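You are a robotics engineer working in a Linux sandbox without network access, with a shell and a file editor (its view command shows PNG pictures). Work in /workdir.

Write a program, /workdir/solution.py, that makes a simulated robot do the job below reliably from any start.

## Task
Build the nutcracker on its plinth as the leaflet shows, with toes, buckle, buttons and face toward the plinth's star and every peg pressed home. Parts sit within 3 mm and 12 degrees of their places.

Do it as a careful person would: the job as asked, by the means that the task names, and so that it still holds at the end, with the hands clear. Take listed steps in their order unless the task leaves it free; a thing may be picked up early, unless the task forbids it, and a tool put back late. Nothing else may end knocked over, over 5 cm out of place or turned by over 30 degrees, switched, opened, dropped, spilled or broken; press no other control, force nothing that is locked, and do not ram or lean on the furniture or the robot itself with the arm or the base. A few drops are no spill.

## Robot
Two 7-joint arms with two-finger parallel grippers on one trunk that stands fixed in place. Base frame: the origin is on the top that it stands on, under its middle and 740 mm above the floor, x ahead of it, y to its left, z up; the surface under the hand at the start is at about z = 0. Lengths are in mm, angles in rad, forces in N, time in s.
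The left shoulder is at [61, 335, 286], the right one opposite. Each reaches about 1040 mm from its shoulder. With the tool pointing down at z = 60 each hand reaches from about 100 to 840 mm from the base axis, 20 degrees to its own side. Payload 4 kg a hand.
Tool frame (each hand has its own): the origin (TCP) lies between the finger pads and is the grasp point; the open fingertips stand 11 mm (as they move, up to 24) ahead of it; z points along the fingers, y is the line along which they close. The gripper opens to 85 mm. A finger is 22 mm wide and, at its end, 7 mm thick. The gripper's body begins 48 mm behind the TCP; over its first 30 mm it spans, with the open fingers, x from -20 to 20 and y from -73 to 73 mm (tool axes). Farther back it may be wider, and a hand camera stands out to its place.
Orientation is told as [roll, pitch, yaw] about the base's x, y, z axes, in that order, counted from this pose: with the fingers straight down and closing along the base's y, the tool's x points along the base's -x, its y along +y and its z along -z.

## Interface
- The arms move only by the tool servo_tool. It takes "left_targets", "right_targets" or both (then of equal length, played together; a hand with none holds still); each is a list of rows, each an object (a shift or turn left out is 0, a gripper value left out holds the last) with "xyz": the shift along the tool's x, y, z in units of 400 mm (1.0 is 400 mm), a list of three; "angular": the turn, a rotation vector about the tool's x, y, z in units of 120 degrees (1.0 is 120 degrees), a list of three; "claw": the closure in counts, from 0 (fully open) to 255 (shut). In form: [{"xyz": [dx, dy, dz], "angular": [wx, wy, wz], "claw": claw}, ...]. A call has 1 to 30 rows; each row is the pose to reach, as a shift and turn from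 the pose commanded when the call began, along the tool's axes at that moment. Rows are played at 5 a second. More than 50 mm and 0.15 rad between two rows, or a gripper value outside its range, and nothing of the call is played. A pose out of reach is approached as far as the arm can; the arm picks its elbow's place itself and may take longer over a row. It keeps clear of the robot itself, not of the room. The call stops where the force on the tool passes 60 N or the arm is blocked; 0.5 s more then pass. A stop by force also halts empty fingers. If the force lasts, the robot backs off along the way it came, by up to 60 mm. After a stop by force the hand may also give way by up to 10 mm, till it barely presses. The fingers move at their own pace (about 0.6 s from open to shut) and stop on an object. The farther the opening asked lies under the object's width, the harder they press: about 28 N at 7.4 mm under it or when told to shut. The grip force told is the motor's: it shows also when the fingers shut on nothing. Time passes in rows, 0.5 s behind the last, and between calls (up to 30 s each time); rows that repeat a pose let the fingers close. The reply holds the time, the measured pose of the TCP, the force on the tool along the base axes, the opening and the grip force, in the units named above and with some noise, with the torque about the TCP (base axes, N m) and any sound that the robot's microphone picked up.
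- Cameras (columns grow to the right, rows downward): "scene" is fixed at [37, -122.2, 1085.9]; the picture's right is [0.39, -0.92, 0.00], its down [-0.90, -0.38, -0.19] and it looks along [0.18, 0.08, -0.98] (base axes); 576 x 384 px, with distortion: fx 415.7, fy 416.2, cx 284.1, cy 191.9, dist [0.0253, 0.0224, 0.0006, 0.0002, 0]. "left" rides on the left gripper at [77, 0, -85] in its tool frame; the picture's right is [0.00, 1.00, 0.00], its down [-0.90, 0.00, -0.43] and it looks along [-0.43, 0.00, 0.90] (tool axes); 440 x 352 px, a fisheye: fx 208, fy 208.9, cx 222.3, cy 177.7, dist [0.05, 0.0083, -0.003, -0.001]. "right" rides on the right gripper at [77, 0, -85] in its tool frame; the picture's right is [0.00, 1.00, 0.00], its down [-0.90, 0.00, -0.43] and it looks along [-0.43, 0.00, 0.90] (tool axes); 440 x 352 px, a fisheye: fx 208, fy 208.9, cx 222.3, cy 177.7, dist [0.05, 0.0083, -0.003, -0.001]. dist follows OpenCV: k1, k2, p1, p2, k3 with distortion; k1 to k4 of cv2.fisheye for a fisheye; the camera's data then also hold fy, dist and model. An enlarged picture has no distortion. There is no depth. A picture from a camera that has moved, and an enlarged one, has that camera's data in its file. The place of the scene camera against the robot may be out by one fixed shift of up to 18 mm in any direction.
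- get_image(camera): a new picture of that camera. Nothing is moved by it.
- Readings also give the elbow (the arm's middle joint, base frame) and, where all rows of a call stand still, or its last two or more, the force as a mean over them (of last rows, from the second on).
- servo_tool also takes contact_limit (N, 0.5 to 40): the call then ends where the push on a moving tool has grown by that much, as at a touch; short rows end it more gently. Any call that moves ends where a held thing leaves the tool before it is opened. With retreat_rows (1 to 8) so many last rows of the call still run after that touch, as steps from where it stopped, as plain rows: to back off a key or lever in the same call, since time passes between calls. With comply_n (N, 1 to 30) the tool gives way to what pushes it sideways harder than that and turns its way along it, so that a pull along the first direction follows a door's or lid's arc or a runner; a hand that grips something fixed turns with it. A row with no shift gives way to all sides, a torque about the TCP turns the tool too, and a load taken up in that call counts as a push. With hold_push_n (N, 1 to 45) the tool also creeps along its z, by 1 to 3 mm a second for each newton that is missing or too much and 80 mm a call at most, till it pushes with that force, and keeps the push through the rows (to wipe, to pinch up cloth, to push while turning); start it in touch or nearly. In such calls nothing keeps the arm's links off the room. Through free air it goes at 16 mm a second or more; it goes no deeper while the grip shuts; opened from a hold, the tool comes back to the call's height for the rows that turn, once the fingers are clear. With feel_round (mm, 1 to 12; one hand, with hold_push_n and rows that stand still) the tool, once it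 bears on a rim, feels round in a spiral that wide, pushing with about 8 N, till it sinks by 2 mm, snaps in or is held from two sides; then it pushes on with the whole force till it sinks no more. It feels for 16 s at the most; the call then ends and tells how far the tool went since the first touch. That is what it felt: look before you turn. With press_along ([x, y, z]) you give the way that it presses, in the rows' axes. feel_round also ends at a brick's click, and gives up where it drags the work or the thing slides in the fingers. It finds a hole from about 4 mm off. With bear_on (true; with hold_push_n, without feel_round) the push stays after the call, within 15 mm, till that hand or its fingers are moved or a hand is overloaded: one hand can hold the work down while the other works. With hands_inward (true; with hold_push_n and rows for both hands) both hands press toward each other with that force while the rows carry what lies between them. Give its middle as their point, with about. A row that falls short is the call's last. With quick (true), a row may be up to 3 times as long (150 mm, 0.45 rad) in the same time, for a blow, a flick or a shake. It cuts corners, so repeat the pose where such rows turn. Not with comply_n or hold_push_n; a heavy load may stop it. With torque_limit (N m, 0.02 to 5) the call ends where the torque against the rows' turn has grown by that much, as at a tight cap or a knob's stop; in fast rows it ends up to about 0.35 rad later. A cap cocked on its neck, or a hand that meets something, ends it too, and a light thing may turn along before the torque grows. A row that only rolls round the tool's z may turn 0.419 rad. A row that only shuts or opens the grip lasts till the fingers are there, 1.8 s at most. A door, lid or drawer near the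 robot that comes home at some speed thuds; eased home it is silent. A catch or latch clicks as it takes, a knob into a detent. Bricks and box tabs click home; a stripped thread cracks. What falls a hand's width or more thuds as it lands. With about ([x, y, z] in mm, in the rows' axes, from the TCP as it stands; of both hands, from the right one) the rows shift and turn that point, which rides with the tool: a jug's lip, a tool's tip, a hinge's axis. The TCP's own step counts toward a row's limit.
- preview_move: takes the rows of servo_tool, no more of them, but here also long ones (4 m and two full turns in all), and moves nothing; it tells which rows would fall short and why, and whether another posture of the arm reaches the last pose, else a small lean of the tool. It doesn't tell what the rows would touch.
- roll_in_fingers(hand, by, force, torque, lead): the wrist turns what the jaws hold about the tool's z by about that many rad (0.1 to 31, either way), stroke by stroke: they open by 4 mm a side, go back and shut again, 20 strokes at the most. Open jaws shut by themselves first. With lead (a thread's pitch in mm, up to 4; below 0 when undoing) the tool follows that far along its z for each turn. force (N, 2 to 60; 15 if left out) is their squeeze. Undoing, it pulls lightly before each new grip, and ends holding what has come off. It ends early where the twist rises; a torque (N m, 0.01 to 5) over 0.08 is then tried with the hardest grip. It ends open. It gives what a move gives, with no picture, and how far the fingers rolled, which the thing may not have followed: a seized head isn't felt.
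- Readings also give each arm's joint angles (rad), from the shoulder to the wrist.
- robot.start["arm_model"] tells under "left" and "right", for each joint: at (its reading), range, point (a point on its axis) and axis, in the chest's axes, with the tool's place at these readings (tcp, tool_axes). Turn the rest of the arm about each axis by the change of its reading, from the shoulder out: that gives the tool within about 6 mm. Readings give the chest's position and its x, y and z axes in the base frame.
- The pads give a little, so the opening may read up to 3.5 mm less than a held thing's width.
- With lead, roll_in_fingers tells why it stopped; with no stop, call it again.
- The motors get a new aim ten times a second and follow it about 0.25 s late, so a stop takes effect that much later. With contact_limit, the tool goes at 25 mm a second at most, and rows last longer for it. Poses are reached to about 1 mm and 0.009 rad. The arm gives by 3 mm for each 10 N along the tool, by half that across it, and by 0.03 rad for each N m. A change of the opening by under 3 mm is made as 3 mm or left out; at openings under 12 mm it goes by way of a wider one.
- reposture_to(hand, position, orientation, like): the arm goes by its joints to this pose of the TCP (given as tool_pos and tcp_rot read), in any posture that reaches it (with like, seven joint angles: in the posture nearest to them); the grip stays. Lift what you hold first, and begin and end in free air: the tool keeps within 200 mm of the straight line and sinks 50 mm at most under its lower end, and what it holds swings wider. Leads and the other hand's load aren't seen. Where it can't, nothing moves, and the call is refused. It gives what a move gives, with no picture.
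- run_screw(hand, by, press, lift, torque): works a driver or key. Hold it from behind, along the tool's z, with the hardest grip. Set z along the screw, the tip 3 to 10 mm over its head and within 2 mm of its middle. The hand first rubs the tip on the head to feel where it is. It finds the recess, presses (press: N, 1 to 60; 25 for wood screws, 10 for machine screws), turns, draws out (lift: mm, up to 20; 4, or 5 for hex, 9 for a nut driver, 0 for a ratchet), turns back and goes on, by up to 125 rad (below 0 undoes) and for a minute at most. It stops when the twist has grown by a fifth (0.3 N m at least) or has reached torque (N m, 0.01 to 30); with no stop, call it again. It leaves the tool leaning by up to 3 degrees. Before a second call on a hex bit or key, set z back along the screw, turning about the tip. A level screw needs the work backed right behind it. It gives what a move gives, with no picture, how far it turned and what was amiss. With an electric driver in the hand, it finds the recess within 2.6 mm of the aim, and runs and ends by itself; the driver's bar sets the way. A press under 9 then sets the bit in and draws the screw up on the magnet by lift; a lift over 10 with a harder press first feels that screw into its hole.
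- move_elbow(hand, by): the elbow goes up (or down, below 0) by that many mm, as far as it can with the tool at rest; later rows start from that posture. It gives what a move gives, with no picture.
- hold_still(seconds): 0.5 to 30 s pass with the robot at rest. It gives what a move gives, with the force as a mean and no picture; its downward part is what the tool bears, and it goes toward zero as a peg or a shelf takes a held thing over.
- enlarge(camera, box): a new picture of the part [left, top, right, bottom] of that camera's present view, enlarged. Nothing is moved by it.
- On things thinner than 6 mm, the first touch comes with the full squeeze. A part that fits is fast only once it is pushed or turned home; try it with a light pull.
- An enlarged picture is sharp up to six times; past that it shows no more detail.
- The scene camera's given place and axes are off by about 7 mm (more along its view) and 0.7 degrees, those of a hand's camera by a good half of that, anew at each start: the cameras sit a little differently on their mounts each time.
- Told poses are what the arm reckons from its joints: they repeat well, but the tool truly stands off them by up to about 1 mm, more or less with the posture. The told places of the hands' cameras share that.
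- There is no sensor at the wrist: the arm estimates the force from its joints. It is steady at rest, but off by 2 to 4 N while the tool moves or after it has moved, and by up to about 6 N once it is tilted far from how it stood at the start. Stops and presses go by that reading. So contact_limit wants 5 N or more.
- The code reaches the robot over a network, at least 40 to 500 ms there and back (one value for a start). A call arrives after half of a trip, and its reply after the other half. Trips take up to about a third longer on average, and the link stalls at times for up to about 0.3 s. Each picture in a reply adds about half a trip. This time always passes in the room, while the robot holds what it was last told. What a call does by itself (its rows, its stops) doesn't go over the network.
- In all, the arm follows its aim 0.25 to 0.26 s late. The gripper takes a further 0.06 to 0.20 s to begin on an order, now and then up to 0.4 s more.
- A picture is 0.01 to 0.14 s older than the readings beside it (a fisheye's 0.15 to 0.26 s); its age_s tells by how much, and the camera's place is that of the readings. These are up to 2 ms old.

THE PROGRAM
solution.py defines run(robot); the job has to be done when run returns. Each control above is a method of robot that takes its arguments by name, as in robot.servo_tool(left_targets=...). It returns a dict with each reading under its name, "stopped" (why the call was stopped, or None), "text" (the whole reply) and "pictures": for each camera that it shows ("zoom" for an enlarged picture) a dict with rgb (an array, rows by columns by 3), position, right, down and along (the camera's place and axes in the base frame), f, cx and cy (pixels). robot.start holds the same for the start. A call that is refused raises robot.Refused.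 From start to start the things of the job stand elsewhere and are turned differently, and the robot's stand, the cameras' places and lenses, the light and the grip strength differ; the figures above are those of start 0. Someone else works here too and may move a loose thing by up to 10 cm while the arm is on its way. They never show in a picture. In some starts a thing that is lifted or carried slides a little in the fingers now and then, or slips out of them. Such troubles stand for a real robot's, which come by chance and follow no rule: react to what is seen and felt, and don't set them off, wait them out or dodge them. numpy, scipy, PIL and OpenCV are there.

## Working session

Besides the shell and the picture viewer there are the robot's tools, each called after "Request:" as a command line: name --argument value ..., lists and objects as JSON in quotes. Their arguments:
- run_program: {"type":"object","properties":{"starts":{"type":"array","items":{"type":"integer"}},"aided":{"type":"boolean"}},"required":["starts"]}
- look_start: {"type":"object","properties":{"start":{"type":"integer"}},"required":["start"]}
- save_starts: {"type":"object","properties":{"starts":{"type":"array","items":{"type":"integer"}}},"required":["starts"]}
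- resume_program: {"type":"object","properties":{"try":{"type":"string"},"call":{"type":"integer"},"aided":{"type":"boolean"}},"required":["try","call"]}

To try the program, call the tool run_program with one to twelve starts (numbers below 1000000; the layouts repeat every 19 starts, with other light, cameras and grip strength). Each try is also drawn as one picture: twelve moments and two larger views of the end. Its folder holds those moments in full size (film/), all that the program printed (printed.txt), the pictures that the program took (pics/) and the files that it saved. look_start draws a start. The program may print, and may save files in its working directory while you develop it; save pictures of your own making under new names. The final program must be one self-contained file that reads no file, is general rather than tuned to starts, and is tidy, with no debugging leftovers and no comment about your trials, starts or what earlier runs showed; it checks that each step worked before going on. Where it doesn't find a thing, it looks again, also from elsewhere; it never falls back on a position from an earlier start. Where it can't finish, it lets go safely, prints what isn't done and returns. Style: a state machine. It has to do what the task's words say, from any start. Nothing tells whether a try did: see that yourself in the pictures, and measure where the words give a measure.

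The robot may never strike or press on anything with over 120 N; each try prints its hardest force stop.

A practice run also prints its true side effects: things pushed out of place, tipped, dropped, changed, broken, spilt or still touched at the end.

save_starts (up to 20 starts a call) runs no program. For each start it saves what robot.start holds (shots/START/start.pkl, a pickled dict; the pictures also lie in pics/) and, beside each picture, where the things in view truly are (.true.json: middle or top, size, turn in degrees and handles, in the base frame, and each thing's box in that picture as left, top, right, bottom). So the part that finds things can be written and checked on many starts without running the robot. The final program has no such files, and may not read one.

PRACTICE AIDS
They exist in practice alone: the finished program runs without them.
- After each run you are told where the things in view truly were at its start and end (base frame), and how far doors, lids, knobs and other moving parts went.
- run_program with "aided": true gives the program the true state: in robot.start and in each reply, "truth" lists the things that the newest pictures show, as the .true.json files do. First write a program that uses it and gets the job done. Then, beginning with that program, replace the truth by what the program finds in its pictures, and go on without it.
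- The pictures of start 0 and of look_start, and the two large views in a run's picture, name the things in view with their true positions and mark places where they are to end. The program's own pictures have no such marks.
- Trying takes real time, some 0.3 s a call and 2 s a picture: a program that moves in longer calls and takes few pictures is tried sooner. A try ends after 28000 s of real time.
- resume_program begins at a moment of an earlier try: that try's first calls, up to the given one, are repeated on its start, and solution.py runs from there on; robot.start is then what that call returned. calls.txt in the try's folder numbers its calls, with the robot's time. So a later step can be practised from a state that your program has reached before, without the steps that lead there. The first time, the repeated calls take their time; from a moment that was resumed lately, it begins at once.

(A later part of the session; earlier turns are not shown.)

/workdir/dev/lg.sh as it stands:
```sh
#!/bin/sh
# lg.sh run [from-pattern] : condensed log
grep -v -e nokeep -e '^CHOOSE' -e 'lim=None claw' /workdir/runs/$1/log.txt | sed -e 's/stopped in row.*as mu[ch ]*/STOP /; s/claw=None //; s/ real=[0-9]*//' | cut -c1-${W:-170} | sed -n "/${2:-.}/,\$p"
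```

```bash
cd /workdir/dev; cat p6_plan.py
```

```text
# ---------------------------------------------------------------- grasps

WIDE_SPARE, NARROW_SPARE = 13.0, 9.0    # how much wider than a part the hand opens
RAKE_LENGTH = 22.0                      # how far a part is drawn out of a narrow place
PEG_WIDTH = 8.0                         # a part pinched by its peg alone is apt to spring away
GRASP = np.dtype([("tool", float, (4, 4)), ("width", float), ("back", float), ("cost", float), ("aside", float),
                  ("family", int), ("rough", bool)])


def pad_holds(points, normals, trim, step):
    """Where the pads can hold a skin that is given in the tool's axes, with its small trimmings apart:
    the TCP's place, the width between the pads, how poor a hold it is, and the middle of the touch."""
    x, y, z = np.float32(points[np.abs(normals[:, 1]) > 0.4].T)
    slant_x, facing, slant_z = normals[np.abs(normals[:, 1]) > 0.4].T
    across, tip = (np.float32(a.reshape(-1, 1)) for a in np.meshgrid(
        np.arange(x.min() // 3 - 2, x.max() / 3 + 3) * 3, np.arange(z.min() + 4, z.max() + 24, step)))
    inside = np.minimum(11 - np.abs(x - across), 18.75 - np.abs(z - tip + 18.75))
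    some = (inside > 1).sum(1) > 8
    across, tip, inside = across[some], tip[some], inside[some]
    trimmed = (np.abs(trim[:, 0] - across) < 12) & (np.abs(trim[:, 2] - tip + 18.75) < 20)
    sides, costs = [], 0
    for side in (1, -1):
        face = np.where(inside > -1.5, side * y, -99).max(1)
        touch = np.float32((inside > 0.8) & (side * y > face[:, None] - 0.6) & (side * facing > 0.93))
        count, *sums = (touch @ np.c_[np.ones(len(x)), x, z, x * x + z * z, slant_x, slant_z]).T
        middle = np.transpose(sums[:2]) / (count[:, None] + 1e-9)
        spread = np.sqrt(np.maximum(sums[2] / (count + 1e-9) - np.sum(middle ** 2, 1), 0.01))
        proud = np.where(trimmed, side * trim[:, 1], -99).max(1, initial=-99) - face
        shallow = np.maximum(4 - np.sum(touch * inside, 1) / (count + 1e-9), 0)
        slope = np.maximum(np.hypot(*sums[3:]) / (count + 1e-9) - 0.06, 0)
        costs = costs + np.where(count > 2, 3.5 / (spread + 0.7) + 0.25 * np.maximum(proud - 1, 0) + 0.25 * shallow
                                 + (slope / 0.035) ** 2, np.inf)
        sides.append((face, middle, spread))
    (front, front_middle, front_spread), (rear, rear_middle, rear_spread) = sides
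    costs[np.linalg.norm(front_middle - rear_middle, axis=1) > 1 + 0.4 * np.minimum(front_spread, rear_spread)] = np.inf
    costs += np.linalg.norm(front_middle - np.c_[across, tip - 16], axis=1) / 40
    widths = np.clip(front + rear, 0, 85)
    middles = np.c_[front_middle[:, 0], (front - rear) / 2, front_middle[:, 1]]
    return np.c_[across, middles[:, 1], tip[:, 0] - fingertip(widths)], widths, costs, middles


@functools.lru_cache(None)
def pad_skin(shape):
    """Points and normals of a shape without its trimmings, and the trimmings' corners."""
    large = [solid for solid in shape.solids if solid.volume > 300 or solid.paint == PAINT["wood"]]
    trim = [solid.corners for solid in shape.solids if solid not in large]
    return *Shape(large).skin(1500)[:2], np.concatenate(trim + [np.zeros((0, 3))])


@functools.lru_cache(None)
def grasps_across(shape, way):
    """Tool poses in a shape's frame at which the hand holds it, closing level at this angle to its y axis."""
    (points, normals, trim), found = pad_skin(shape), []
    for tilt in range(-135, 136, 15):
        rot = turn_about("z", way) @ turn_about("y", tilt) @ FINGERS_DOWN
        places, widths, costs, middles = pad_holds(points @ rot, normals @ rot, trim @ rot, min(2.5, shape.radius / 15))
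        costs += (np.linalg.norm((middles @ rot.T)[:, :2], axis=1) / 20) ** 2
        fine = (costs < 5) & (widths < 85 - WIDE_SPARE) & ((widths > PEG_WIDTH + 1) | (shape is STAFF))
        if fine.any():
            grasps = np.zeros(fine.sum(), GRASP)
            grasps["tool"], grasps["width"] = pose_of(places[fine] @ rot.T, rot), widths[fine]
            x, _, z = (points @ rot).T
            nearest = np.where(np.abs(x - places[fine, :1]) < 16, z, np.inf).min(1)
            grasps["back"] = places[fine, 2] + fingertip(widths[fine]) + 12 - nearest
            grasps["cost"], grasps["family"] = costs[fine], tilt
            behind = balls_for(widths[fine])[:, hand_balls(0)[:, 3] > 7]
            found.append(grasps[gaps_at([Body(shape, np.eye(4))], grasps["tool"], behind) > 1])
    return np.concatenate(found + [np.zeros(0, GRASP)])


def grasps_for(part, rot):
    """The grasps on a part in this rotation at which the fingers close about level."""
    ways = np.arange(0, 180, 30 if part.symmetric else 15)
    if abs(rot[2, 2]) < 0.95:
        level = round(np.degrees(np.arctan2(rot[2, 1], rot[2, 0]))) % 180
        ways = np.unique(np.append(level + np.array([-20, 0, 20]), [] if part.symmetric else [0, 90]))
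    found = []
    for way, flip in itertools.product(ways[np.abs((rot @ turn_about("z", ways))[:, 2, 1]) < 0.6], (0, 180)):
        grasps = grasps_across(part.shape, 0 if part.symmetric else way).copy()
        grasps["tool"] = (pose_of(rot=turn_about("z", way * part.symmetric)) @ grasps["tool"]
                          @ pose_of(rot=turn_about("z", flip)))
        grasps["family"] += 1000 * len(found) + 500
        camera_aside = np.linalg.norm((grasps["tool"] @ CAMERA_MOUNT)[:, :2, 3], axis=1)
        grasps["cost"] += np.maximum(50 - camera_aside, 0) / 40
        found.append(grasps[leaning(pose_of(rot=rot) @ grasps["tool"]) < 1.5])
    return np.concatenate(found)


def rough_grasps(body, raking=False):
    """Grasps from above at any yaw, round whatever of a lying part comes between the pads, best where that
    does not widen toward their rims. For raking, the hand is wider and its first finger close behind the part."""
    points, found = carry(body.pose, body.shape.skin(700)[0]), []
    middle, radius = np.append(points[:, :2].mean(0), points[:, 2].min() + 3), body.shape.radius
    for yaw, lean in itertools.product(range(0, 360, 15), (0, -20, 20, -40, 40, -60, 60)):
        rot = turn_about("z", yaw) @ turn_about("y", lean) @ FINGERS_DOWN
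        x, y, z = ((points - middle) @ rot).T
        for across in np.arange(-radius - 8, radius + 8, 3) if raking else np.arange(-4, 5) * radius / 8:
            tip = (11 * abs(rot[2, 0]) - across * rot[2, 0]) / rot[2, 2]
            inside = np.minimum(11 - np.abs(x - across), tip - z)
            near, covered = y[inside > -1.5], y[inside > 2]
            if len(covered) > (8 if raking else 30):
                width = min(np.ptp(near) + 12 * raking, 85)
                place = middle + rot @ (across, near.min() + width / 2 + 2.5 * raking, tip - fingertip(width))
                taper = (covered.min() - near.min()) / 3 if raking else np.ptp(near) - np.ptp(covered)
                cost = 2 + abs(across) / radius * (2 if raking else 8) + width / 15 + 2 * taper
                found.append((inverse(body.pose) @ pose_of(place, rot), width, tip + 12 - z.min(), cost, 0, -len(found), True))
    return np.array(found, GRASP)


def grasp_held(arm):
    """The grasp in which an arm holds its load, as a list of one."""
    x, _, z = carry(arm.grip, pad_skin(arm.load)[0]).T
    back = fingertip(arm.width) + 12 - z[np.abs(x) < 16].min(initial=0)
    return np.array([(inverse(arm.grip), arm.held_width, back, 0, 0, 0, False)], GRASP)


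def leaning(tools):
    """What it costs to work with the fingers so far from straight down."""
    return (degrees_between(tools[..., :3, 2], -UP) / 70) ** 2


def close_costs(obstacles, poses, grasps, spare, rise=0.0, lenience=0.0):
    """What the tightness costs at these grasps on parts at these poses: shut, rising, opened and backing off."""
    tools = poses @ grasps["tool"]
    gaps = np.where(leaning(tools) < 2.5, FAR, 0.0)
    stops = [(0, 0, up) for up in np.arange(0, rise + 1, 14)] + [(spare, share, 0) for share in (0, 0.35, 0.7, 1)]
    for wider, share, up in stops:
        k = np.nonzero(gaps > 1.5)[0]
        if len(k):
            there = shifted(backed(tools[k], grasps["back"][k] * share), UP * up)
            gaps[k] = np.minimum(gaps[k], gaps_at(obstacles, there, balls_for(grasps["width"][k] + wider)) + lenience)
    return tightness(gaps) + leaning(tools)


def tip_costs(obstacles, poses, grasps, spare):
    """The same, quickly, from the fingertips' corners alone."""
    tools, corners = poses @ grasps["tool"], np.ones((len(grasps), 4, 4))
    corners[..., 0], corners[..., 3] = (-10.5, -10.5, 10.5, 10.5), 0.6
    corners[..., 1] = (grasps["width"][:, None] + spare + 13) / 2 * (-1, 1, -1, 1)
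    corners[..., 2] = fingertip(grasps["width"][:, None]) - 0.5
    return tightness(gaps_at(obstacles, tools, corners)) + leaning(tools)


def best_of_families(costs, families, count):
    """The numbers of the cheapest member of each family, for so many families."""
    order = np.argsort(costs)[:np.isfinite(costs).sum()]
    return order[np.sort(np.unique(families[order], return_index=True)[1])][:count]


Way = collections.namedtuple("Way", "inner loaded empty joints cost")


def ways_to(arm, obstacles, shape, poses, grasps, spare, leads=0.0, lenience=0.0):
    """The arm's ways to grasps on parts at these poses: the tool's pose there and where it is
    in free air with the part and without it, the postures at all three, and the cost."""
    inner = poses @ grasps["tool"]
    loaded, loaded_gaps = arm.climb(obstacles, shifted(inner, leads),
                                    balls_for(grasps["width"], shape, inverse(grasps["tool"])))
    empty, empty_gaps = arm.climb(obstacles, backed(inner, grasps["back"] + 10), balls_for(grasps["width"] + spare))
    joints, costs = arm.postures(obstacles, inner, loaded, empty)
    costs += np.maximum(-inner[:, 1, 3] * arm.mirror[1], 0) / 150
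    return Way(inner, loaded, empty, joints, costs + tightness(np.minimum(loaded_gaps, empty_gaps) + lenience) / 3)


def laid(shape, rot):
    """The pose in which a shape, so turned, touches the ground with its centre over the origin."""
    return pose_of(-rot @ shape.centre * (1, 1, 0) - UP * (shape.corners @ rot[2]).min(), rot)


def toppling_to(shape, rot):
    """Poses on the ground, rolled about the shape's axis, from which it falls into this rotation."""
    rolls = [[laid(shape, rot @ turn_about("z", way * roll)) for roll in (0, 15, 30, 45, 55)] for way in (-1, 1)]
    return [poses[3] for poses in rolls if np.diff(carry(np.array(poses), shape.skin(200)[0].mean(0))[:, 2]).min() > 0.5]


Goal = collections.namedtuple("Goal", "pose lead cost seat")
Plan = collections.namedtuple("Plan", "cost arm grasp spare goal pick place")


def cheapest(plans):
    return min(filter(None, plans), key=lambda plan: plan.cost, default=None)


class Planner:
    """Chooses the hand, the grasp and the goal for a part, the idle arm taken to be parked."""

    def __init__(self, room):
        self.room, self.random, self.rests, self.tried = room, np.random.default_rng(2), [], []

    def staleness(self, arm, tools):
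        """What it costs to take the part about as it has been tried before."""
        return sum(6.0 * ((np.linalg.norm(tools[:, :3, 3] - tool[:3, 3], axis=1) < 20)
                          & (np.abs(np.sum(tools[:, :3, 1:3] * tool[:3, 1:3], 1)).min(1) > 0.95))
                   for user, tool in self.tried if user is arm)

    def hopeful(self, costs, count):
        """The numbers of so many cheap candidates, with some chance for dearer ones."""
        return np.argsort(costs + self.random.random(len(costs)) * 2.5)[:min(count, np.isfinite(costs).sum())]

    def takeable(self, part, pose, obstacles, spare, count):
        """Grasps for which there is room on a part at a pose, and their costs.
        Where room is short, the hand may stand to one side of a part that lies."""
        grasps = grasps_for(part, pose[:3, :3])
        if spare < WIDE_SPARE and abs(pose[2, 2]) < 0.95:
            grasps = np.tile(grasps, 3)
            grasps["aside"] = np.repeat((0, -4, 4), len(grasps) // 3)
            grasps["tool"] = shifted(grasps["tool"], grasps["tool"][:, :3, 1] * grasps["aside"][:, None])
            grasps["cost"] += np.abs(grasps["aside"]) / 4
        grasps = grasps[self.hopeful(grasps["cost"] + tip_costs(obstacles, pose, grasps, spare), count)]
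        costs = grasps["cost"] + close_costs(obstacles, pose, grasps, spare)
        return grasps[np.isfinite(costs)], costs[np.isfinite(costs)]

    def seats(self, part):
        figure = self.room.figure.pose
        return [Goal(figure @ pose_of(seat, turn_about("z", spin)), figure[:3, :3] @ part.leads[0], 0.0, seat)
                for seat in part.seats for spin in (range(0, 360, 15) if part.symmetric else [0])]

    def free_spots(self, part, count):
        """Level places apart from each other, with room to lay a part down and take it again."""
        room, obstacles = self.room, self.room.obstacles([part.body])[1:]
        spots = grid_over((170, 520), (-540, 540), 15).reshape(-1, 3)
        spots[:, 2] = room.top_under(spots)
        rim = spots[:, None] + ways_up(np.arange(0, 360, 30), [0])[0] * (min(part.shape.radius, 45) + 18)
        things = [body for body in obstacles if body not in room.boards]
        merits = (clearance(obstacles, rim + UP * (FAR + 10), 0) + np.minimum(clearance(things, spots[:, None], 0), FAR)
                  + np.minimum(clearance(things, rim, 0), 25) * 3 - 10 * np.ptp(room.top_under(rim), axis=1)
                  - np.linalg.norm(np.abs(spots) - (350, 170, 0), axis=1) / 10 + self.random.random(len(spots)) * 8)
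        chosen = []
        while len(chosen) < count and merits.max() > 60:
            chosen.append(spots[merits.argmax()])
            merits[np.linalg.norm(spots - chosen[-1], axis=1) < 90] = 0
        return chosen

    def resting_places(self, part, arms):
        """Poses to lay a part down in so that it can be taken for its seat from where it comes to rest."""
        room, seats, goals = self.room, self.seats(part)[::4 if part.symmetric else 1], []
        obstacles, spots = room.obstacles([part.body]), self.free_spots(part, 5)
        turns = [rot for rot in [part.body.pose[:3, :3], *np.split(resting_turns(part.shape), 18)[0]]
                 if abs(rot[2, 2]) < 0.45 or (part.shape is WAIST and rot[2, 2] > 0.99)]
        for rot in turns[:2 if part.symmetric else None]:
            lying = laid(part.shape, rot)
            grasps, costs = self.takeable(part, shifted(lying, (300, 0, 0)), [room.table], WIDE_SPARE, 600)
            onward = np.array([costs + close_costs(obstacles, seat.pose, grasps, NARROW_SPARE, seat.lead[2])
                               for seat in seats]).ravel()
            k, g = np.divmod(best_of_families(onward, np.tile(grasps["family"], len(seats)), 12), max(len(grasps), 1))
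            if not len(g):
                continue
            seated = np.array([seat.pose for seat in seats])[k] @ grasps["tool"][g]
            onward = onward[k * len(grasps) + g] + [arm.postures(obstacles, seated)[1] for arm in arms]
            releases = [lying, *toppling_to(part.shape, rot)]
            for spot in spots:
                places = pose_of(spot, turn_about("z", np.arange(0, 360, 30)))
                tools = (places[:, None] @ lying @ grasps["tool"][g]).reshape(-1, 4, 4)
                taking = np.array([arm.postures(obstacles, tools)[1] for arm in arms]) + tightness(
                    gaps_at(obstacles, tools, hand_balls(50)[hand_balls(50)[:, 3] > 7]) - 5)
                costs = (onward[:, None] + taking.reshape(len(arms), len(places), -1)).min((0, 2))
                goals += [Goal(place @ pose, UP * 12, 2 + cost + 2 * (pose is not lying), None)
                          for pose in releases for place, cost in zip(places, costs) if np.isfinite(cost)]
        return goals

    def choose(self, part, arm, goals, grasps, costs, spare=None):
        """The cheapest plan for an arm to bring a part to a goal by one of these grasps, or None.
        Without a spare opening, the part is in the hand already."""
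        costs = costs + (self.staleness(arm, part.body.pose @ grasps["tool"]) if spare else 0)
        grasps, costs = grasps[np.isfinite(costs)], costs[np.isfinite(costs)]
        if not len(grasps) or not goals:
            return None
        obstacles, lenience = self.room.obstacles([part.body]), 0.0 if spare else 2.0
        around, pick = obstacles + arm.other.bodies(arm.other.parked[1]), None
        poses, leads, extras = (np.array(column) for column in list(zip(*goals))[:3])

        def picks(chosen):
            return ways_to(arm, around, part.shape, part.body.pose, grasps[chosen], spare)

        hopes = costs
        if spare:
            firsts = best_of_families(costs, grasps["family"], len(grasps))
            by_family = dict(zip(grasps["family"][firsts], np.minimum(picks(firsts).cost, 10)))
            hopes = costs + [by_family[family] for family in grasps["family"]]
        g, k = (index.ravel() for index in np.indices((len(grasps), len(goals))))
        tilts = np.einsum("kd,gd->gk", poses[:, 2, :3], grasps["tool"][:, :3, 2]).ravel()
        pairs = self.hopeful(hopes[g] + extras[k] + 1.5 * tilts + 20 * np.maximum(tilts - 0.3, 0), 9000)
        g, k = g[pairs], k[pairs]
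        hopes = hopes[g] + extras[k] + arm.chain.reach_costs(poses[k] @ grasps["tool"][g])
        pairs = self.hopeful(hopes, 4000)
        g, k = g[pairs], k[pairs]
        close = close_costs(obstacles, poses[k], grasps[g], NARROW_SPARE, leads[0, 2], lenience)
        pairs = best_of_families(hopes[pairs] + close, grasps["family"][g] * len(goals) + k, 200)
        if not len(pairs):
            return None
        g, k = g[pairs], k[pairs]
        place = ways_to(arm, around, part.shape, poses[k], grasps[g], NARROW_SPARE, leads[k], lenience)
        costs = costs[g] + extras[k] + close[pairs] + place.cost
        if spare:
            taken, index = np.unique(g, return_inverse=True)
            pick = Way(*(column[index] for column in picks(taken)))
            costs += pick.cost + (WIDE_SPARE - spare) / 5
        n = costs.argmin()
        pick, place = (way and Way(*(column[n] for column in way)) for way in (pick, place))
        return Plan(costs[n], arm, grasps[g[n]], spare, goals[k[n]], pick, place) if np.isfinite(costs[n]) else None

    def plan(self, part, arms):
        """Straight to the seat if that is easy, else by way of laying the part down, or None."""
        plans, obstacles, holding = [], self.room.obstacles([part.body]), [arm for arm in arms if arm.load]
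        self.rests = self.rests if holding else []
        for direct, enough in ((True, 8), (False, 14)):
            if not direct and not self.rests:
                self.rests = self.resting_places(part, arms)
            goals = self.seats(part) if direct else self.rests
            plans += [self.choose(part, arm, goals, grasp_held(arm), np.zeros(1)) for arm in holding]
            for spare in () if holding else (WIDE_SPARE, NARROW_SPARE):
                if not any(plan and plan.cost < enough for plan in plans):
                    grasps, costs = self.takeable(part, part.body.pose, obstacles, spare, 4000)
                    plans += [self.choose(part, arm, goals, grasps, costs, spare) for arm in arms]
            if any(plan and plan.cost < 10 for plan in plans):
                break
        self.rests = self.rests if any(plans) else []
        return cheapest(plans)

    def taking(self, part, arms, grasps, costs):
        """The cheapest plan that only puts a hand round the part, or None."""
        here = [Goal(part.body.pose, UP, 0.0, None)]
        return cheapest([self.choose(part, arm, here, grasps, costs, NARROW_SPARE) for arm in arms])

    def roughly(self, body, raking):
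        """Rough grasps for which there is room, and their costs."""
        grasps = rough_grasps(body, raking)
        grasps = grasps[grasps["width"] < 85 - NARROW_SPARE]
        costs = grasps["cost"] + close_costs(self.room.obstacles([body]), body.pose, grasps, NARROW_SPARE)
        return grasps[np.isfinite(costs)], costs[np.isfinite(costs)]

    def freeing(self, part, arms):
        """A plan to take a part anyhow, so as to put it where there is more room, or None."""
        proper = self.takeable(part, part.body.pose, self.room.obstacles([part.body]), NARROW_SPARE, 4000)
        return self.taking(part, arms, *map(np.concatenate, zip(proper, self.roughly(part.body, False))))

    def raking(self, part, arms):
        """A plan to rake a part toward more room, along the tool's y axis, or None."""
        body, obstacles = part.body, self.room.obstacles([part.body])
        grasps, costs = self.roughly(body, True)
        if not len(grasps):
            return None
        raked = shifted(body.pose, RAKE_LENGTH * (body.pose @ grasps["tool"])[:, :3, 1])
        points = carry(raked, body.shape.skin(40)[0])
        rims = [thing for thing in obstacles
                if carry(thing.pose, thing.shape.corners)[:, 2].max() > points[..., 2].min() + 5]
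        cramped = np.maximum(35 - clearance(rims, points[:, :, None], 0), 0).mean(1) / 1.5
        return self.taking(part, arms, grasps, costs + cramped + close_costs(obstacles, raked, grasps, NARROW_SPARE))

    def putting_away(self, part, arm):
        """A plan to lower what a hand holds onto any free spot, as it lay or else with the fingers down, or None."""
        balls, spots, goals = arm.balls(), self.free_spots(part, 8), []
        for cost, rot in ((0.0, (part.body.pose @ inverse(arm.grip))[:3, :3]), (4.0, FINGERS_DOWN)):
            height = 3 - (balls[:, :3] @ rot[2] - balls[:, 3]).min()
            goals += [Goal(pose_of(spot + UP * height, spin @ rot) @ arm.grip, UP, cost, None)
                      for spot in spots for spin in turn_about("z", np.arange(0, 360, 30))]
        return self.choose(part, arm, goals, grasp_held(arm), np.zeros(1))

    def pressing(self, part, arm, opening):
        """The cost of putting an arm's fingertips on a part's crown, the tool's pose there,
        that in free air above, and the postures at both."""
        leans = [0] if part.crown_peg else [0, -15, 15]
        turns = (turn_about("z", np.arange(0, 360, 15))[:, None] @ turn_about("y", leans) @ FINGERS_DOWN).reshape(-1, 3, 3)
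        tips = turns @ (0, 3.5 if part.shape in (PLUME, STAFF) else 0, fingertip(part.crown_peg))
        inner = pose_of(carry(part.body.pose, part.crown) - tips, turns)
        obstacles, balls = self.room.obstacles([part.body]), balls_for(np.full(len(inner), opening))
        around = obstacles + arm.other.bodies(arm.other.parked[1])
        outer, gaps = arm.climb(around + [part.body], shifted(inner, UP * 15), balls)
        joints, costs = arm.postures(around, inner, outer)
        costs += (tightness(np.minimum(gaps, gaps_at(obstacles, shifted(inner, -UP * 6), balls) + 3))
                  + 60 * leaning(inner) + 0.15 * np.abs(joints[:, 1] - arm.joints).sum(1)
                  + part.crown_peg * (turns[:, :, 1] @ self.room.figure.pose[:3, 0]) ** 2)
        best = costs.argmin()
        return costs[best], inner[best], outer[best], joints[best]
```

Request:
run_program --starts '[57,58,59]'

```text
start 57: the program ran to its end; ended at 1445 s after 777 calls; force stops 0; side effects: none; picture: runs/026_start57/film.png
truly, at the start (base frame, mm): plinth middle [317.0, -23.0, 12.0], turned -45.0 degrees; belted waist middle [345.0, 176.0, 28.0], turned -42.0 degrees; bent arm middle [419.0, -241.0, 54.0], turned -87.0 degrees; straight arm middle [437.0, -308.0, 49.0], turned -87.0 degrees; long staff middle [443.0, -414.0, 96.0], turned -87.0 degrees; booted leg middle [190.0, 389.0, 10.0], turned 97.0 degrees; booted leg middle [306.0, 267.0, 46.0], turned -95.0 degrees; buttoned coat middle [413.0, 155.0, 34.0], turned -95.0 degrees; bearded head middle [468.0, 414.0, 17.0], turned 161.0 degrees; tall hat middle [154.0, -191.0, 20.0], turned -118.0 degrees; hat plume middle [215.0, -328.0, 8.0], turned -118.0 degrees; toy drum middle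 [317.0, -316.0, 23.0], turned -87.0 degrees; head board middle [378.0, -323.0, 37.0], turned -87.0 degrees; nutcracker leaflet middle [621.0, -4.0, 133.0], turned -90.0 degrees; body board middle [369.0, 227.0, 8.0], turned -95.0 degrees
truly, at the end (base frame, mm): plinth middle [317.0, -23.0, 12.0], turned -45.0 degrees; belted waist middle [325.0, -14.0, 99.0], turned -45.0 degrees; bent arm middle [293.0, 0.0, 141.0], turned -45.0 degrees; straight arm middle [348.0, -37.0, 136.0], turned -45.0 degrees; long staff middle [278.0, -4.0, 105.0], turned -41.0 degrees; booted leg middle [312.0, -9.0, 55.0], turned -43.0 degrees; booted leg middle [331.0, -27.0, 55.0], turned -44.0 degrees; buttoned coat middle [326.0, -14.0, 131.0], turned -45.0 degrees; bearded head middle [326.0, -14.0, 175.0], turned -46.0 degrees; tall hat middle [326.0, -14.0, 216.0], turned -67.0 degrees; hat plume middle [326.0, -14.0, 251.0], turned 25.0 degrees; toy drum middle [333.0, -69.0, 32.0], turned 14.0 degrees; head board middle [378.0, -323.0, 37.0], turned -87.0 degrees
The nutcracker is built.

start 58: the program ran to its end; ended at 1366 s after 790 calls; force stops 0; side effects: none; picture: runs/026_start58/film.png
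truly, at the start (base frame, mm): plinth middle [386.0, -29.0, 12.0], turned -87.0 degrees; belted waist middle [394.0, 262.0, 28.0], turned 75.0 degrees; bent arm middle [422.0, -241.0, 54.0], turned -90.0 degrees; straight arm middle [435.0, -308.0, 49.0], turned -90.0 degrees; long staff middle [435.0, -415.0, 96.0], turned -90.0 degrees; booted leg middle [195.0, 405.0, 10.0], turned 44.0 degrees; booted leg middle [309.0, 285.0, 46.0], turned -90.0 degrees; buttoned coat middle [425.0, 181.0, 34.0], turned -90.0 degrees; bearded head middle [588.0, 329.0, 17.0], turned 165.0 degrees; tall hat middle [199.0, -241.0, 20.0], turned -164.0 degrees; hat plume middle [222.0, -333.0, 8.0], turned -82.0 degrees; toy drum middle [315.0, -310.0, 23.0], turned -90.0 degrees; nutcracker leaflet middle [627.0, 59.0, 133.0], turned -91.0 degrees; head board middle [375.0, -320.0, 37.0], turned -90.0 degrees; body board middle [375.0, 250.0, 8.0], turned -90.0 degrees
truly, at the end (base frame, mm): plinth middle [386.0, -29.0, 12.0], turned -87.0 degrees; belted waist middle [399.0, -29.0, 99.0], turned -87.0 degrees; bent arm middle [384.0, 3.0, 141.0], turned -87.0 degrees; straight arm middle [400.0, -61.0, 136.0], turned -87.0 degrees; long staff middle [370.0, 10.0, 105.0], turned 16.0 degrees; booted leg middle [394.0, -42.0, 55.0], turned -87.0 degrees; booted leg middle [392.0, -16.0, 55.0], turned -87.0 degrees; buttoned coat middle [399.0, -29.0, 131.0], turned -87.0 degrees; bearded head middle [399.0, -29.0, 175.0], turned -87.0 degrees; tall hat middle [399.0, -29.0, 216.0], turned 57.0 degrees; hat plume middle [399.0, -29.0, 251.0], turned 98.0 degrees; toy drum middle [367.0, -74.0, 32.0], turned -54.0 degrees; head board middle [375.0, -320.0, 37.0], turned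 -90.0 degrees
waist: it has moved
The nutcracker is built.

start 59: the program ran to its end; ended at 1341 s after 597 calls; force stops 0; side effects: none; picture: runs/026_start59/film.png
truly, at the start (base frame, mm): plinth middle [202.0, 107.0, 12.0], turned 125.0 degrees; belted waist middle [275.0, 378.0, 28.0], turned 13.0 degrees; bent arm middle [326.0, -150.0, 54.0], turned -93.0 degrees; straight arm middle [336.0, -217.0, 49.0], turned -93.0 degrees; long staff middle [331.0, -324.0, 96.0], turned -93.0 degrees; booted leg middle [38.0, 467.0, 10.0], turned -46.0 degrees; booted leg middle [209.0, 385.0, 46.0], turned -90.0 degrees; buttoned coat middle [325.0, 281.0, 34.0], turned -90.0 degrees; bearded head middle [351.0, 553.0, 17.0], turned 176.0 degrees; tall hat middle [136.0, -177.0, 20.0], turned 84.0 degrees; hat plume middle [145.0, -279.0, 8.0], turned -36.0 degrees; toy drum middle [216.0, -213.0, 23.0], turned -93.0 degrees; nutcracker leaflet middle [519.0, 118.0, 133.0], turned -90.0 degrees; body board middle [275.0, 350.0, 8.0], turned -90.0 degrees; head board middle [275.0, -226.0, 37.0], turned -93.0 degrees
truly, at the end (base frame, mm): plinth middle [202.0, 107.0, 12.0], turned 125.0 degrees; belted waist middle [275.0, 378.0, 28.0], turned 13.0 degrees; bent arm middle [326.0, -150.0, 54.0], turned -93.0 degrees; straight arm middle [336.0, -217.0, 49.0], turned -93.0 degrees; long staff middle [331.0, -324.0, 96.0], turned -93.0 degrees; booted leg middle [485.0, -329.0, 10.0], turned -144.0 degrees; booted leg middle [190.0, 114.0, 55.0], turned 123.0 degrees; buttoned coat middle [325.0, 281.0, 34.0], turned -90.0 degrees; bearded head middle [351.0, 553.0, 17.0], turned 176.0 degrees; tall hat middle [136.0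, -177.0, 20.0], turned 84.0 degrees; hat plume middle [145.0, -279.0, 8.0], turned -36.0 degrees; toy drum middle [216.0, -213.0, 23.0], turned -93.0 degrees; body board middle [275.0, 350.0, 8.0], turned -90.0 degrees
Not done: second leg, drum, waist, coat, straight arm, bent arm, head, hat, plume, staff
```

```bash
cd /workdir/dev; cat hooks.py | head -130; W=170 ./lg.sh 026_start59 | head -150
```

```text
# ======== dev hooks
import time,pickle,traceback,os
np.set_printoptions(precision=1,suppress=True,linewidth=200)
_L=open('log.txt','w'); _S=dict(n=0,calls=0,job=None,t0=time.time()); _DUMP=[]
def log(*a): print(*a,file=_L,flush=True)
def _overlay(view,bodies,others=[]):
    im=view.rgb.copy()
    for b,c in zip(bodies,[(0,255,255),(255,0,255),(255,255,0)]*9):
        P=visible_edges(view,b,[o for o in bodies if o is not b]+others,2.0)[0]
        for u in view.project(carry(b.pose,P)): cv2.circle(im,(int(u[0]*16),int(u[1]*16)),9,c,-1,cv2.LINE_AA,4)
    return im
def _save(tag,views,bodies,others=[]):
    _S['n']+=1; name=f"o{_S['n']:03d}_{tag}.jpg".replace(' ','_')
    cv2.imwrite(name,np.hstack([_overlay(v,bodies,others) for v in views])[...,::-1],[1,88]); return name[:4]
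def _wrap(cls,name,after=None,before=None):
    f=getattr(cls,name)
    def g(*a,**k):
        if before: before(*a,**k)
        r=f(*a,**k)
        if after: after(r,*a,**k)
        return r
    g.__name__=name; setattr(cls,name,g)
_call=Link.call
def call(self,control,**k):
    _S['calls']+=1
    try: r=_call(self,control,**k)
    except Setback as e:
        _S['calls']-=1; log('   REFUSED',e,np.round(self.readings.get(k.get('hand','left')+'_joint angles'),2).tolist(),np.round(k.get('like',0),2).tolist(),np.round(k.get('position',0)).tolist()); raise
    h=k.get('hand') or k.get('camera') or ('left' if 'left_targets' in k else 'right')
    for t in r.get('truth') or []: _S[t['name']]=t
    if control=='servo_tool':
        rows=k[h+'_targets']
        if not _S.get('push') and (r['stopped'] or r.get('heard') or 'claw' in rows[0] or k.get('contact_limit',9)!=9):
            j=_S['job']; a=[a for a in j.arms if a.hand==h][0]; off=''
            if a.load and j.spot is not None and 'claw' not in rows[0]: off=j.offset(a.pose@a.grip)[0]
            log(f"    #{_S['calls']} {h[0]} lim={k.get('contact_limit')} claw={rows[0].get('claw')} w={r[h+'_grip_width']} F={np.array(r[h+'_force'])} off={off} {str(r['stopped'] or '')[:70]} {r.get('heard') or ''}")
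        if _S.get('push'): _S['push'].append(f"{(Arm.pose.fget(_S['job'].arm)[2,3]-_S['home'][2,3]):.1f}/{r[h+'_force'][2]:.0f}{r.get('heard') or ''}{'!' if r['stopped'] else ''}")
    elif r.get('stopped') or r.get('heard'): log(f"    #{_S['calls']} {control} {r.get('stopped')} {r.get('heard')}")
    return r
Link.call=call
for _n in 'survey take_stock choose locate pick rake inspect carry lay_down set_aside align insert verify press recover finish'.split():
    def _b(job,*a,_n=_n): _S['job']=job; log(f"{_n.upper()} {job.part.name if job.part else ''} #{_S['calls']} t={job.link.readings['t']:.0f} real={time.time()-_S['t0']:.0f}",*a)
    _wrap(Job,_n,before=_b)
def _d(b): return f"{b.centre} tilt {degrees_between(b.pose[:3,2],UP):.0f}"
_wrap(Room,'find_parts',lambda r,room,views,parts:[log('  ',room.extent.ravel(),'figure',room.figure.pose[:3,3],[b.centre for b in room.boards]),log('  ','; '.join(f"{p.name} {_d(p.body) if p.body else None}" for p in parts)),[_save('survey',views[k:k+4],room.scene()[4:],room.scene()[:4]) for k in range(0,len(views),4)]])
_wrap(Job,'calibrate',lambda r,job,arm:log('   mount',(inverse(CAMERA_MOUNT)@arm.mount)[:3,3],job.room.figure.pose[:3,3]))
def _dump(tag,room,part,views,**k):
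    if DUMP:
        B=lambda b:(b.shape.bulks,[(s.corners,s.paint) for s in b.shape.solids],b.pose) if b.shape not in _NAMED else (_NAMED[b.shape],b.pose)
        pickle.dump(dict(tag=tag,part=part.name,views=[dict(rgb=v.rgb,f=v.f,cx=v.middle[0],cy=v.middle[1],pose=v.pose,hiders=[B(b) for b in v.hiders]) for v in views],cast=room.usual_cast,
          scene=[B(b) for b in room.scene([room.figure,part.body])],figure=B(room.figure),**k),open(f"d{_S['n']+1:03d}.pkl",'wb'))
_NAMED={v:k for k,v in globals().items() if isinstance(v,Shape)}
_judge=judge
def judge(*a,**k):
    t=_judge(*a,**k); _S.setdefault('trials',[]).append(t); return t
def _tr():
    T=_S.pop('trials',[]); b=max(T,key=lambda t:t.score) if T else None
    return f"first {T[0].share:.2f}/{T[0].quality:.1f}"+(f" best[{[t is b for t in T].index(True)}] {b.share:.2f}/{b.quality:.1f}" if len(T)>1 else '') if T else ''
_wrap(Room,'pin_down',lambda r,room,part,views,*a:log('   pin',_save('pin_'+part.name,views,[part.body],room.scene([part.body])),r and round(r,0),_d(part.body),_tr()),before=lambda room,part,views,*a:[_S.pop('trials',0),_dump('pin',room,part,views,pose=part.body.pose)])
_follow=Room.follow
def follow(room,part,pose,views,scene):
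    _S.pop('trials',0)
    if not _S.get('ing'): _dump('follow',room,part,views,pose=pose)
    r=_follow(room,part,pose,views,scene); c=pose_of(part.shape.centre)
    _S['fol']=f"{_tr()} moved {np.array(gap_between(r@c,pose@c)) if r is not None else None}"
    if not _S.get('ing'): log('   follow',_save('follow_'+part.name,views,[Body(part.shape,pose if r is None else r)],scene),_S['fol'])
    return r
Room.follow=follow
_gauge=Room.gauge
def gauge(room,part,pose,views):
    _S['ing']=True; r=None; f0=room.figure.pose; _dump('gauge',room,part,views,pose=pose); _S['fol']=''
    try: r=_gauge(room,part,pose,views); return r
    finally:
        _S['ing']=False; o=_S['job'].offset(r) if r is not None else None
        log('   gauge',_save('gauge_'+part.name,views,[Body(part.shape,pose if r is None else r),room.figure],room.scene([room.figure,part.body])),o and f'off {o[0]} {o[1]:.1f}',f'fig {(room.figure.pose-f0)[:3,3]}',_S['fol'])
Room.gauge=gauge
def _pl(p,*a,**k):
    if not p: return log('   plan None')
    g=p.grasp; log(f"   plan {p.arm.hand[0]} c={p.cost:.1f} g={g['cost']:.1f} w={g['width']:.0f}+{p.spare} as={g['aside']:.0f} at={g['tool'][:3,3]} lean {degrees_between(p.pick.inner[:3,2],-UP) if p.pick else -1:.0f}/{degrees_between(p.place.inner[:3,2],-UP):.0f} {p.goal.seat or p.goal.pose[:3,3]}")
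_wrap(Planner,'plan',_pl); _wrap(Planner,'freeing',_pl); _wrap(Planner,'raking',_pl)
_wrap(Arm,'push',lambda r,arm,home,*a:log(' '.join(_S.pop('push')),'side',((arm.pose-home)[:3,3]@_S['job'].room.figure.pose[:3,:3])[:2],'F',arm.force),before=lambda arm,home,*a:_S.update(push=[f"    push #{_S['calls']}"],home=home))
def _mine(o): return (isinstance(o,type) or callable(o) and hasattr(o,'__code__')) and globals().get(getattr(o,'__name__','')) is o
class _P(pickle.Pickler):
    def persistent_id(s,o): return _NAMED.get(o) if isinstance(o,Shape) else o.__name__ if _mine(o) else 'robot' if o is _S['job'].link.robot else 'none' if isinstance(o,View) and not _S.get('kv') else None
    def reducer_override(s,o):
        if isinstance(o,tuple) and hasattr(o,'_fields'): return type(o),tuple(o)
        if _mine(type(o)): return _new,(type(o),),{k:(v if k!='_skins' else {}) for k,v in o.__dict__.items() if k not in('smooth','chances') and not callable(v)}
        return NotImplemented
def _new(c): return c.__new__(c)
def _keep(name):
    def keep(job,*a):
        _S['job']=job; job.link.readings.pop('pictures',None)
        with open(f"state{_S['calls']}_{name}.pkl",'wb') as f: _P(f).dump(job)
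        if name==STOP_AT: raise SystemError('stop')
    return keep
for _n in 'choose pick carry align insert verify press'.split(): _wrap(Job,_n,before=_keep(_n))
def _keep_views(room,views,parts):
    _S['kv']=True; _S['job'].link.readings.pop('pictures',None)
    with open(f"stock{_S['calls']}.pkl",'wb') as f: _P(f).dump(_S['job'])
    _S['kv']=False
_wrap(Room,'find_parts',before=_keep_views)
def _resume(robot):
    class U(pickle.Unpickler):
        def persistent_load(s,i): return robot if i=='robot' else None if i=='none' else globals()[i]
    job=U(open(RESUME,'rb')).load(); n,name=RESUME.split('state')[-1][:-4].split('_',1); _S['calls']=int(n); job.views=[]; job.surveyed=True; job.planner.__dict__.setdefault('tried',[])
    first=[getattr(job,name)]; job.survey=lambda: first.pop()() if first else Job.survey(job)
    return job
def run(robot):
    job=_resume(robot) if RESUME else Job(robot)
    try: job.run()
    except SystemError: pass
    except Exception: log(traceback.format_exc()); print(traceback.format_exc()[-900:])
    log('END t',job.link.readings['t'],'real',round(time.time()-_S['t0']),'calls',_S['calls'],'cpu',round(time.process_time()),'rss',__import__('resource').getrusage(0).ru_maxrss//1024,os.getcwd(),os.cpu_count(),os.path.exists('/workdir/runs'))
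DUMP=True
RESUME=None
STOP_AT=None
SURVEY  #0 t=0
   mount [ 0.9  2.9 -1.5] [202.4 107.5  -0.1]
   mount [-4.4 -1.9  7.3] [202.3 107.4  -0.1]
TAKE_STOCK  #63 t=118
   [ -50.  655. -555.  715.] figure [202.3 107.4  -0.1] [array([ 274.4, -225.4,   36.6]), array([274.4, 349.8,   7.4])]
   first leg [210.1 385.1  44.5] tilt 1; second leg [ 39.9 466.2  13.6] tilt 78; drum [ 215.7 -212.7   22.8] tilt 2; waist [275.7 377.6  27. ] tilt 1; coat [326.7 280.8  
LOCATE first leg #84 t=166
   pin o004 2137.0 [209.4 385.3  45.5] tilt 0 first 0.74/2.0 best[0] 0.74/2.0
PICK first leg #91 t=188
   plan l c=2.2 g=0.5 w=22+13.0 as=0 at=[-2.4  2.4 47.9] lean 30/30 (13, 12, 24)
   follow o005 first 0.75/2.6 moved [0.7 2. ]
INSPECT first leg #101 t=216
   follow o006 first 0.75/0.8 moved [0.2 1. ]
CARRY first leg #103 t=217
   plan l c=0.6 g=0.0 w=22+None as=0 at=[-2.   2.1 47.9] lean -1/30 (13, 12, 24)
ALIGN first leg #114 t=244
   gauge o007 off [-0.4  0.3 82.3] 0.5 fig [ 0.2  0.2 -0.2] first 0.74/1.0 moved [0.4 0.5]
   gauge o008 off [ 0.3  0.1 22. ] 0.7 fig [ 0.1 -0.3  0. ] first 0.78/1.5 moved [0.2 0.6]
INSERT first leg #123 t=253
    #125 l lim=7 w=21.5 F=[ 0.4 -0.4  1.4] off=[-0.3  0.   5.2] STOP 
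    push #125 5.2/4 5.2/7 5.0/10 4.0/11 2.7/12 2.0/13 -0.0/12snap -0.1/14 -0.1/17 -0.3/19 -1.0/20 side [ 0.2 -0.4] F [-1.5 -1.7 19.7]
VERIFY first leg #140 t=273
   gauge o009 off [-0.   0.   0.1] 0.7 fig [-0.1 -0.   0.1] first 0.71/1.4 moved [1.7 0.6]
LOCATE second leg #143 t=274
   pin o010 2267.0 [ 38.1 467.3   9.9] tilt 89 first 0.73/2.7 best[1] 0.73/2.7
PICK second leg #152 t=294
   plan None
   plan l c=9.0 g=2.6 w=33+9.0 as=0 at=[19.9 -3.3 -0.7] lean 31/31 [ 59.8 490.2  10.1]
   follow o011 first 0.65/2.1 best[1] 0.66/2.1 moved [0.1 0.4]
INSPECT second leg #162 t=326
   follow o012 first 0.55/0.1 best[0] 0.55/0.1 moved [0.7 1.3]
CARRY second leg #164 t=328
   plan None
SET_ASIDE second leg #164 t=328
    #178 l lim=7 w=32.9 F=[-0.8  0.   2.1] off=[ -32.5 -149.1  -13.5] STOP 
LOCATE second leg #181 t=373
   pin o013 2407.0 [348.5 178.7   9.5] tilt 89 first 0.75/2.4 best[0] 0.75/2.4
PICK second leg #187 t=382
   plan r c=15.0 g=2.5 w=33+13.0 as=0 at=[20.6 -3.2  9. ] lean 1/1 [ 463.2 -450.4   10.9]
   follow o014 first 0.66/2.7 best[1] 0.68/2.7 moved [1.1 2. ]
INSPECT second leg #200 t=418
   follow o015 first 0.70/2.7 moved [0.5 2.3]
CARRY second leg #202 t=419
   plan r c=11.0 g=0.0 w=34+None as=0 at=[20.8 -4.1  8.6] lean -1/3 [ 463.2 -450.4   10.9]
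LAY_DOWN second leg #206 t=442
    #208 r lim=6 w=32.9 F=[-2.3 -0.8  4.1] off=[-594.1   91.4  -13.5]  
LOCATE second leg #212 t=455
   pin o016 1784.0 [ 455.3 -420.9    9.8] tilt 89 first 0.59/2.0 best[1] 0.58/2.0
PICK second leg #220 t=471
   plan r c=14.1 g=2.3 w=22+13.0 as=0 at=[19.9  2.5 63.5] lean 29/29 [ 214.6 -428.1   10.7]
   follow o017 first 0.63/1.2 best[1] 0.63/1.2 moved [1.  0.4]
INSPECT second leg #230 t=497
   follow o018 first 0.55/-0.6 best[0] 0.55/-0.6 moved [0.5 1. ]
CARRY second leg #232 t=498
   plan r c=10.5 g=0.0 w=22+None as=0 at=[19.6  2.8 63.2] lean -1/29 [ 214.6 -428.1   10.7]
LAY_DOWN second leg #235 t=509
    #237 r lim=6 w=21.5 F=[-5.  -0.9  2.6] off=[-433.9  282.6  -14.1]  
LOCATE second leg #241 t=522
   pin o019 2508.0 [ 244.9 -419.4   10.2] tilt 89 first 0.70/2.2 best[1] 0.71/2.2
PICK second leg #248 t=535
   plan r c=14.2 g=2.4 w=22+13.0 as=0 at=[19.9  3.5 63.6] lean 29/29 [ 522.3 -337.2   11. ]
   follow o020 first 0.64/1.5 best[1] 0.65/1.5 moved [0.4 2.3]
INSPECT second leg #257 t=561
   follow o021 first 0.63/0.7 best[0] 0.63/0.7 moved [0.4 0.8]
CARRY second leg #259 t=562
   plan r c=10.7 g=0.0 w=22+None as=0 at=[19.7  3.6 63.3] lean -1/29 [ 522.3 -337.2   11. ]
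LAY_DOWN second leg #262 t=575
    #264 r lim=6 w=21.5 F=[-3.4 -1.3  5.7] off=[-534.3  -22.3  -13.6]  
LOCATE second leg #268 t=587
   pin o022 1757.0 [ 500.8 -314.7    9.2] tilt 88 first 0.69/2.3 best[0] 0.69/2.3
PICK second leg #276 t=602
   plan r c=13.5 g=2.2 w=22+13.0 as=0 at=[20.5  2.2 57. ] lean 2/2 [328.6 -45.3  10.4]
   follow o023 first 0.69/2.4 best[0] 0.69/2.4 moved [0.9 2.7]
INSPECT second leg #285 t=625
   follow o024 first 0.83/2.0 moved [0.8 2. ]
CARRY second leg #287 t=626
   plan r c=10.8 g=0.0 w=22+None as=0 at=[19.8  2.8 56.6] lean -1/3 [328.6 -45.3  10.4]
LAY_DOWN second leg #291 t=639
    #293 r lim=6 w=21.5 F=[-3.5 -0.5  3.4] off=[-184.   -28.9  -14.5]  
LOCATE second leg #297 t=652
   pin o025 2242.0 [319.6 -15.    9.9] tilt 89 first 0.66/2.3 best[0] 0.66/2.3
PICK second leg #304 t=664
   plan l c=14.4 g=2.1 w=22+13.0 as=0 at=[20.5  3.3 57. ] lean 1/1 [328.6 -45.3  10.7]
   follow o026 first 0.75/2.5 moved [0.4 0.4]
INSPECT second leg #317 t=703
   follow o027 first 0.86/2.3 moved [1.  0.7]
CARRY second leg #319 t=704
   plan l c=11.6 g=0.0 w=22+None as=0 at=[21.3  3.2 56.8] lean -1/1 [328.6 -45.3  10.7]
LAY_DOWN second leg #320 t=706
    #322 l lim=6 w=21.5 F=[ 0.1 -0.5  1.2] off=[-184.4  -28.8  -14.1]  
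LOCATE second leg #326 t=718
   pin o028 1898.0 [319.9 -15.4  10. ] tilt 89 first 0.69/2.4 best[1] 0.69/2.4
PICK second leg #337 t=743
   plan r c=13.0 g=2.0 w=22+13.0 as=0 at=[20.5  2.9 57. ] lean 1/1 [ 522.6 -351.9   10.7]
   follow o029 first 0.68/2.1 best[0] 0.68/2.1 moved [0.8 0.4]
INSPECT second leg #346 t=766
   follow o030 first 0.63/1.8 best[2] 0.62/1.8 moved [1.  2.3]
CARRY second leg #348 t=768
   plan r c=10.5 g=0.0 w=22+None as=0 at=[21.7  2.3 56.7] lean -1/3 [ 522.6 -351.9   10.7]
LAY_DOWN second leg #352 t=781
    #354 r lim=6 w=21.5 F=[-1.1 -0.5  2.7] off=[-546.7  -13.8  -14.3]  
LOCATE second leg #358 t=794
   pin o031 1633.0 [ 500.9 -330.     9.7] tilt 89 first 0.75/2.4 best[11] 0.77/2.4
PICK second leg #366 t=807
   plan r c=14.6 g=2.4 w=22+13.0 as=0 at=[20.4  1.4 51. ] lean 1/6 [ 519.6 -354.6   11.1]
   follow o032 first 0.65/2.2 best[1] 0.66/2.2 moved [1.  4.1]
INSPECT second leg #377 t=837
   follow o033 first 0.74/1.6 moved [0.9 1.4]
CARRY second leg #379 t=838
   plan r c=11.6 g=0.0 w=23+None as=0 at=[20.6  1.3 50.6] lean -1/7 [ 519.6 -354.6   11.1]
LAY_DOWN second leg #399 t=904
    #401 r lim=6 w=21.8 F=[-2.3 -1.3  3.9] off=[-547.3   -9.9  -12.9] STOP 
LOCATE second leg #405 t=917
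   pin o034 2040.0 [ 500.9 -330.2    9.6] tilt 89 first 0.64/2.0 best[2] 0.65/2.1
PICK second leg #416 t=939
   plan r c=15.8 g=2.5 w=33+13.0 as=0 at=[20.5 -3.5  9. ] lean 1/1 [325.1 -46.1  10.8]
   follow o035 first 0.65/2.4 best[0] 0.65/2.4 moved [1.2 0.8]
INSPECT second leg #427 t=969
   follow o036 first 0.78/2.4 moved [0.9 1.1]
CARRY second leg #429 t=970
   plan r c=12.8 g=0.0 w=34+None as=0 at=[20.2 -3.6  8.9] lean -1/1 [325.1 -46.1  10.8]
LAY_DOWN second leg #437 t=989
    #439 r lim=6 w=32.9 F=[-1.9 -2.2  1.5] off=[-182.3  -25.5  -13.4] STOP 
LOCATE second leg #443 t=1002
   pin o037 1818.0 [320.1 -14.2   9.7] tilt 89 first 0.71/2.5 best[1] 0.72/2.5
PICK second leg #450 t=1014
   plan r c=13.6 g=2.5 w=33+13.0 as=0 at=[20.6 -3.2  9. ] lean 1/1 [ 504.7 -369.5   10.6]
   follow o038 first 0.67/2.6 best[3] 0.69/2.6 moved [0.7 1.3]
INSPECT second leg #460 t=1040
   follow o039 first 0.71/2.7 moved [0.4 3.7]
CARRY second leg #462 t=1041
   plan r c=10.4 g=0.0 w=34+None as=0 at=[19.6 -4.5  8.2] lean -1/4 [ 504.7 -369.5   10.6]
LAY_DOWN second leg #474 t=1064
    #476 r lim=6 w=32.6 F=[-3.8 -3.2  1.9] off=[-550.8   11.1  -13.4]  
LOCATE second leg #480 t=1077
   pin o040 1794.0 [ 485.3 -345.    10.2] tilt 89 first 0.62/1.9 best[0] 0.62/1.9
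PICK second leg #488 t=1091
   plan r c=14.3 g=2.2 w=22+13.0 as=0 at=[19.9  2.8 63.6] lean 29/29 [ 183.9 -424.8   10.7]
   follow o041 first 0.62/1.5 best[1] 0.63/1.6 moved [0.4 0.8]
INSPECT second leg #497 t=1115
   follow o042 first 0.61/0.4 best[1] 0.62/0.4 moved [0.6 0.5]
CARRY second leg #499 t=1116
   plan r c=10.9 g=0.0 w=22+None as=0 at=[19.   2.7 63.7] lean -1/29 [ 183.9 -424.8   10.7]
LAY_DOWN second leg #502 t=1129
    #504 r lim=6 w=21.5 F=[-4.2 -1.7  0.6] off=[-413.4  305.6  -14.2] STOP 
LOCATE second leg #508 t=1142
   pin o043 1402.0 [ 214.2 -419.7   10.1] tilt 89 first 0.65/2.1 best[12] 0.67/2.2
PICK second leg #517 t=1156
   plan r c=16.8 g=3.7 w=22+13.0 as=0 at=[22.6  0.8 33.8] lean 29/31 [ 534.6 -444.6   11.1]
   plan r c=5.8 g=2.7 w=22+9.0 as=0 at=[20.8  0.7 57. ] lean 29/29 [ 183.1 -424.8    9.7]
```

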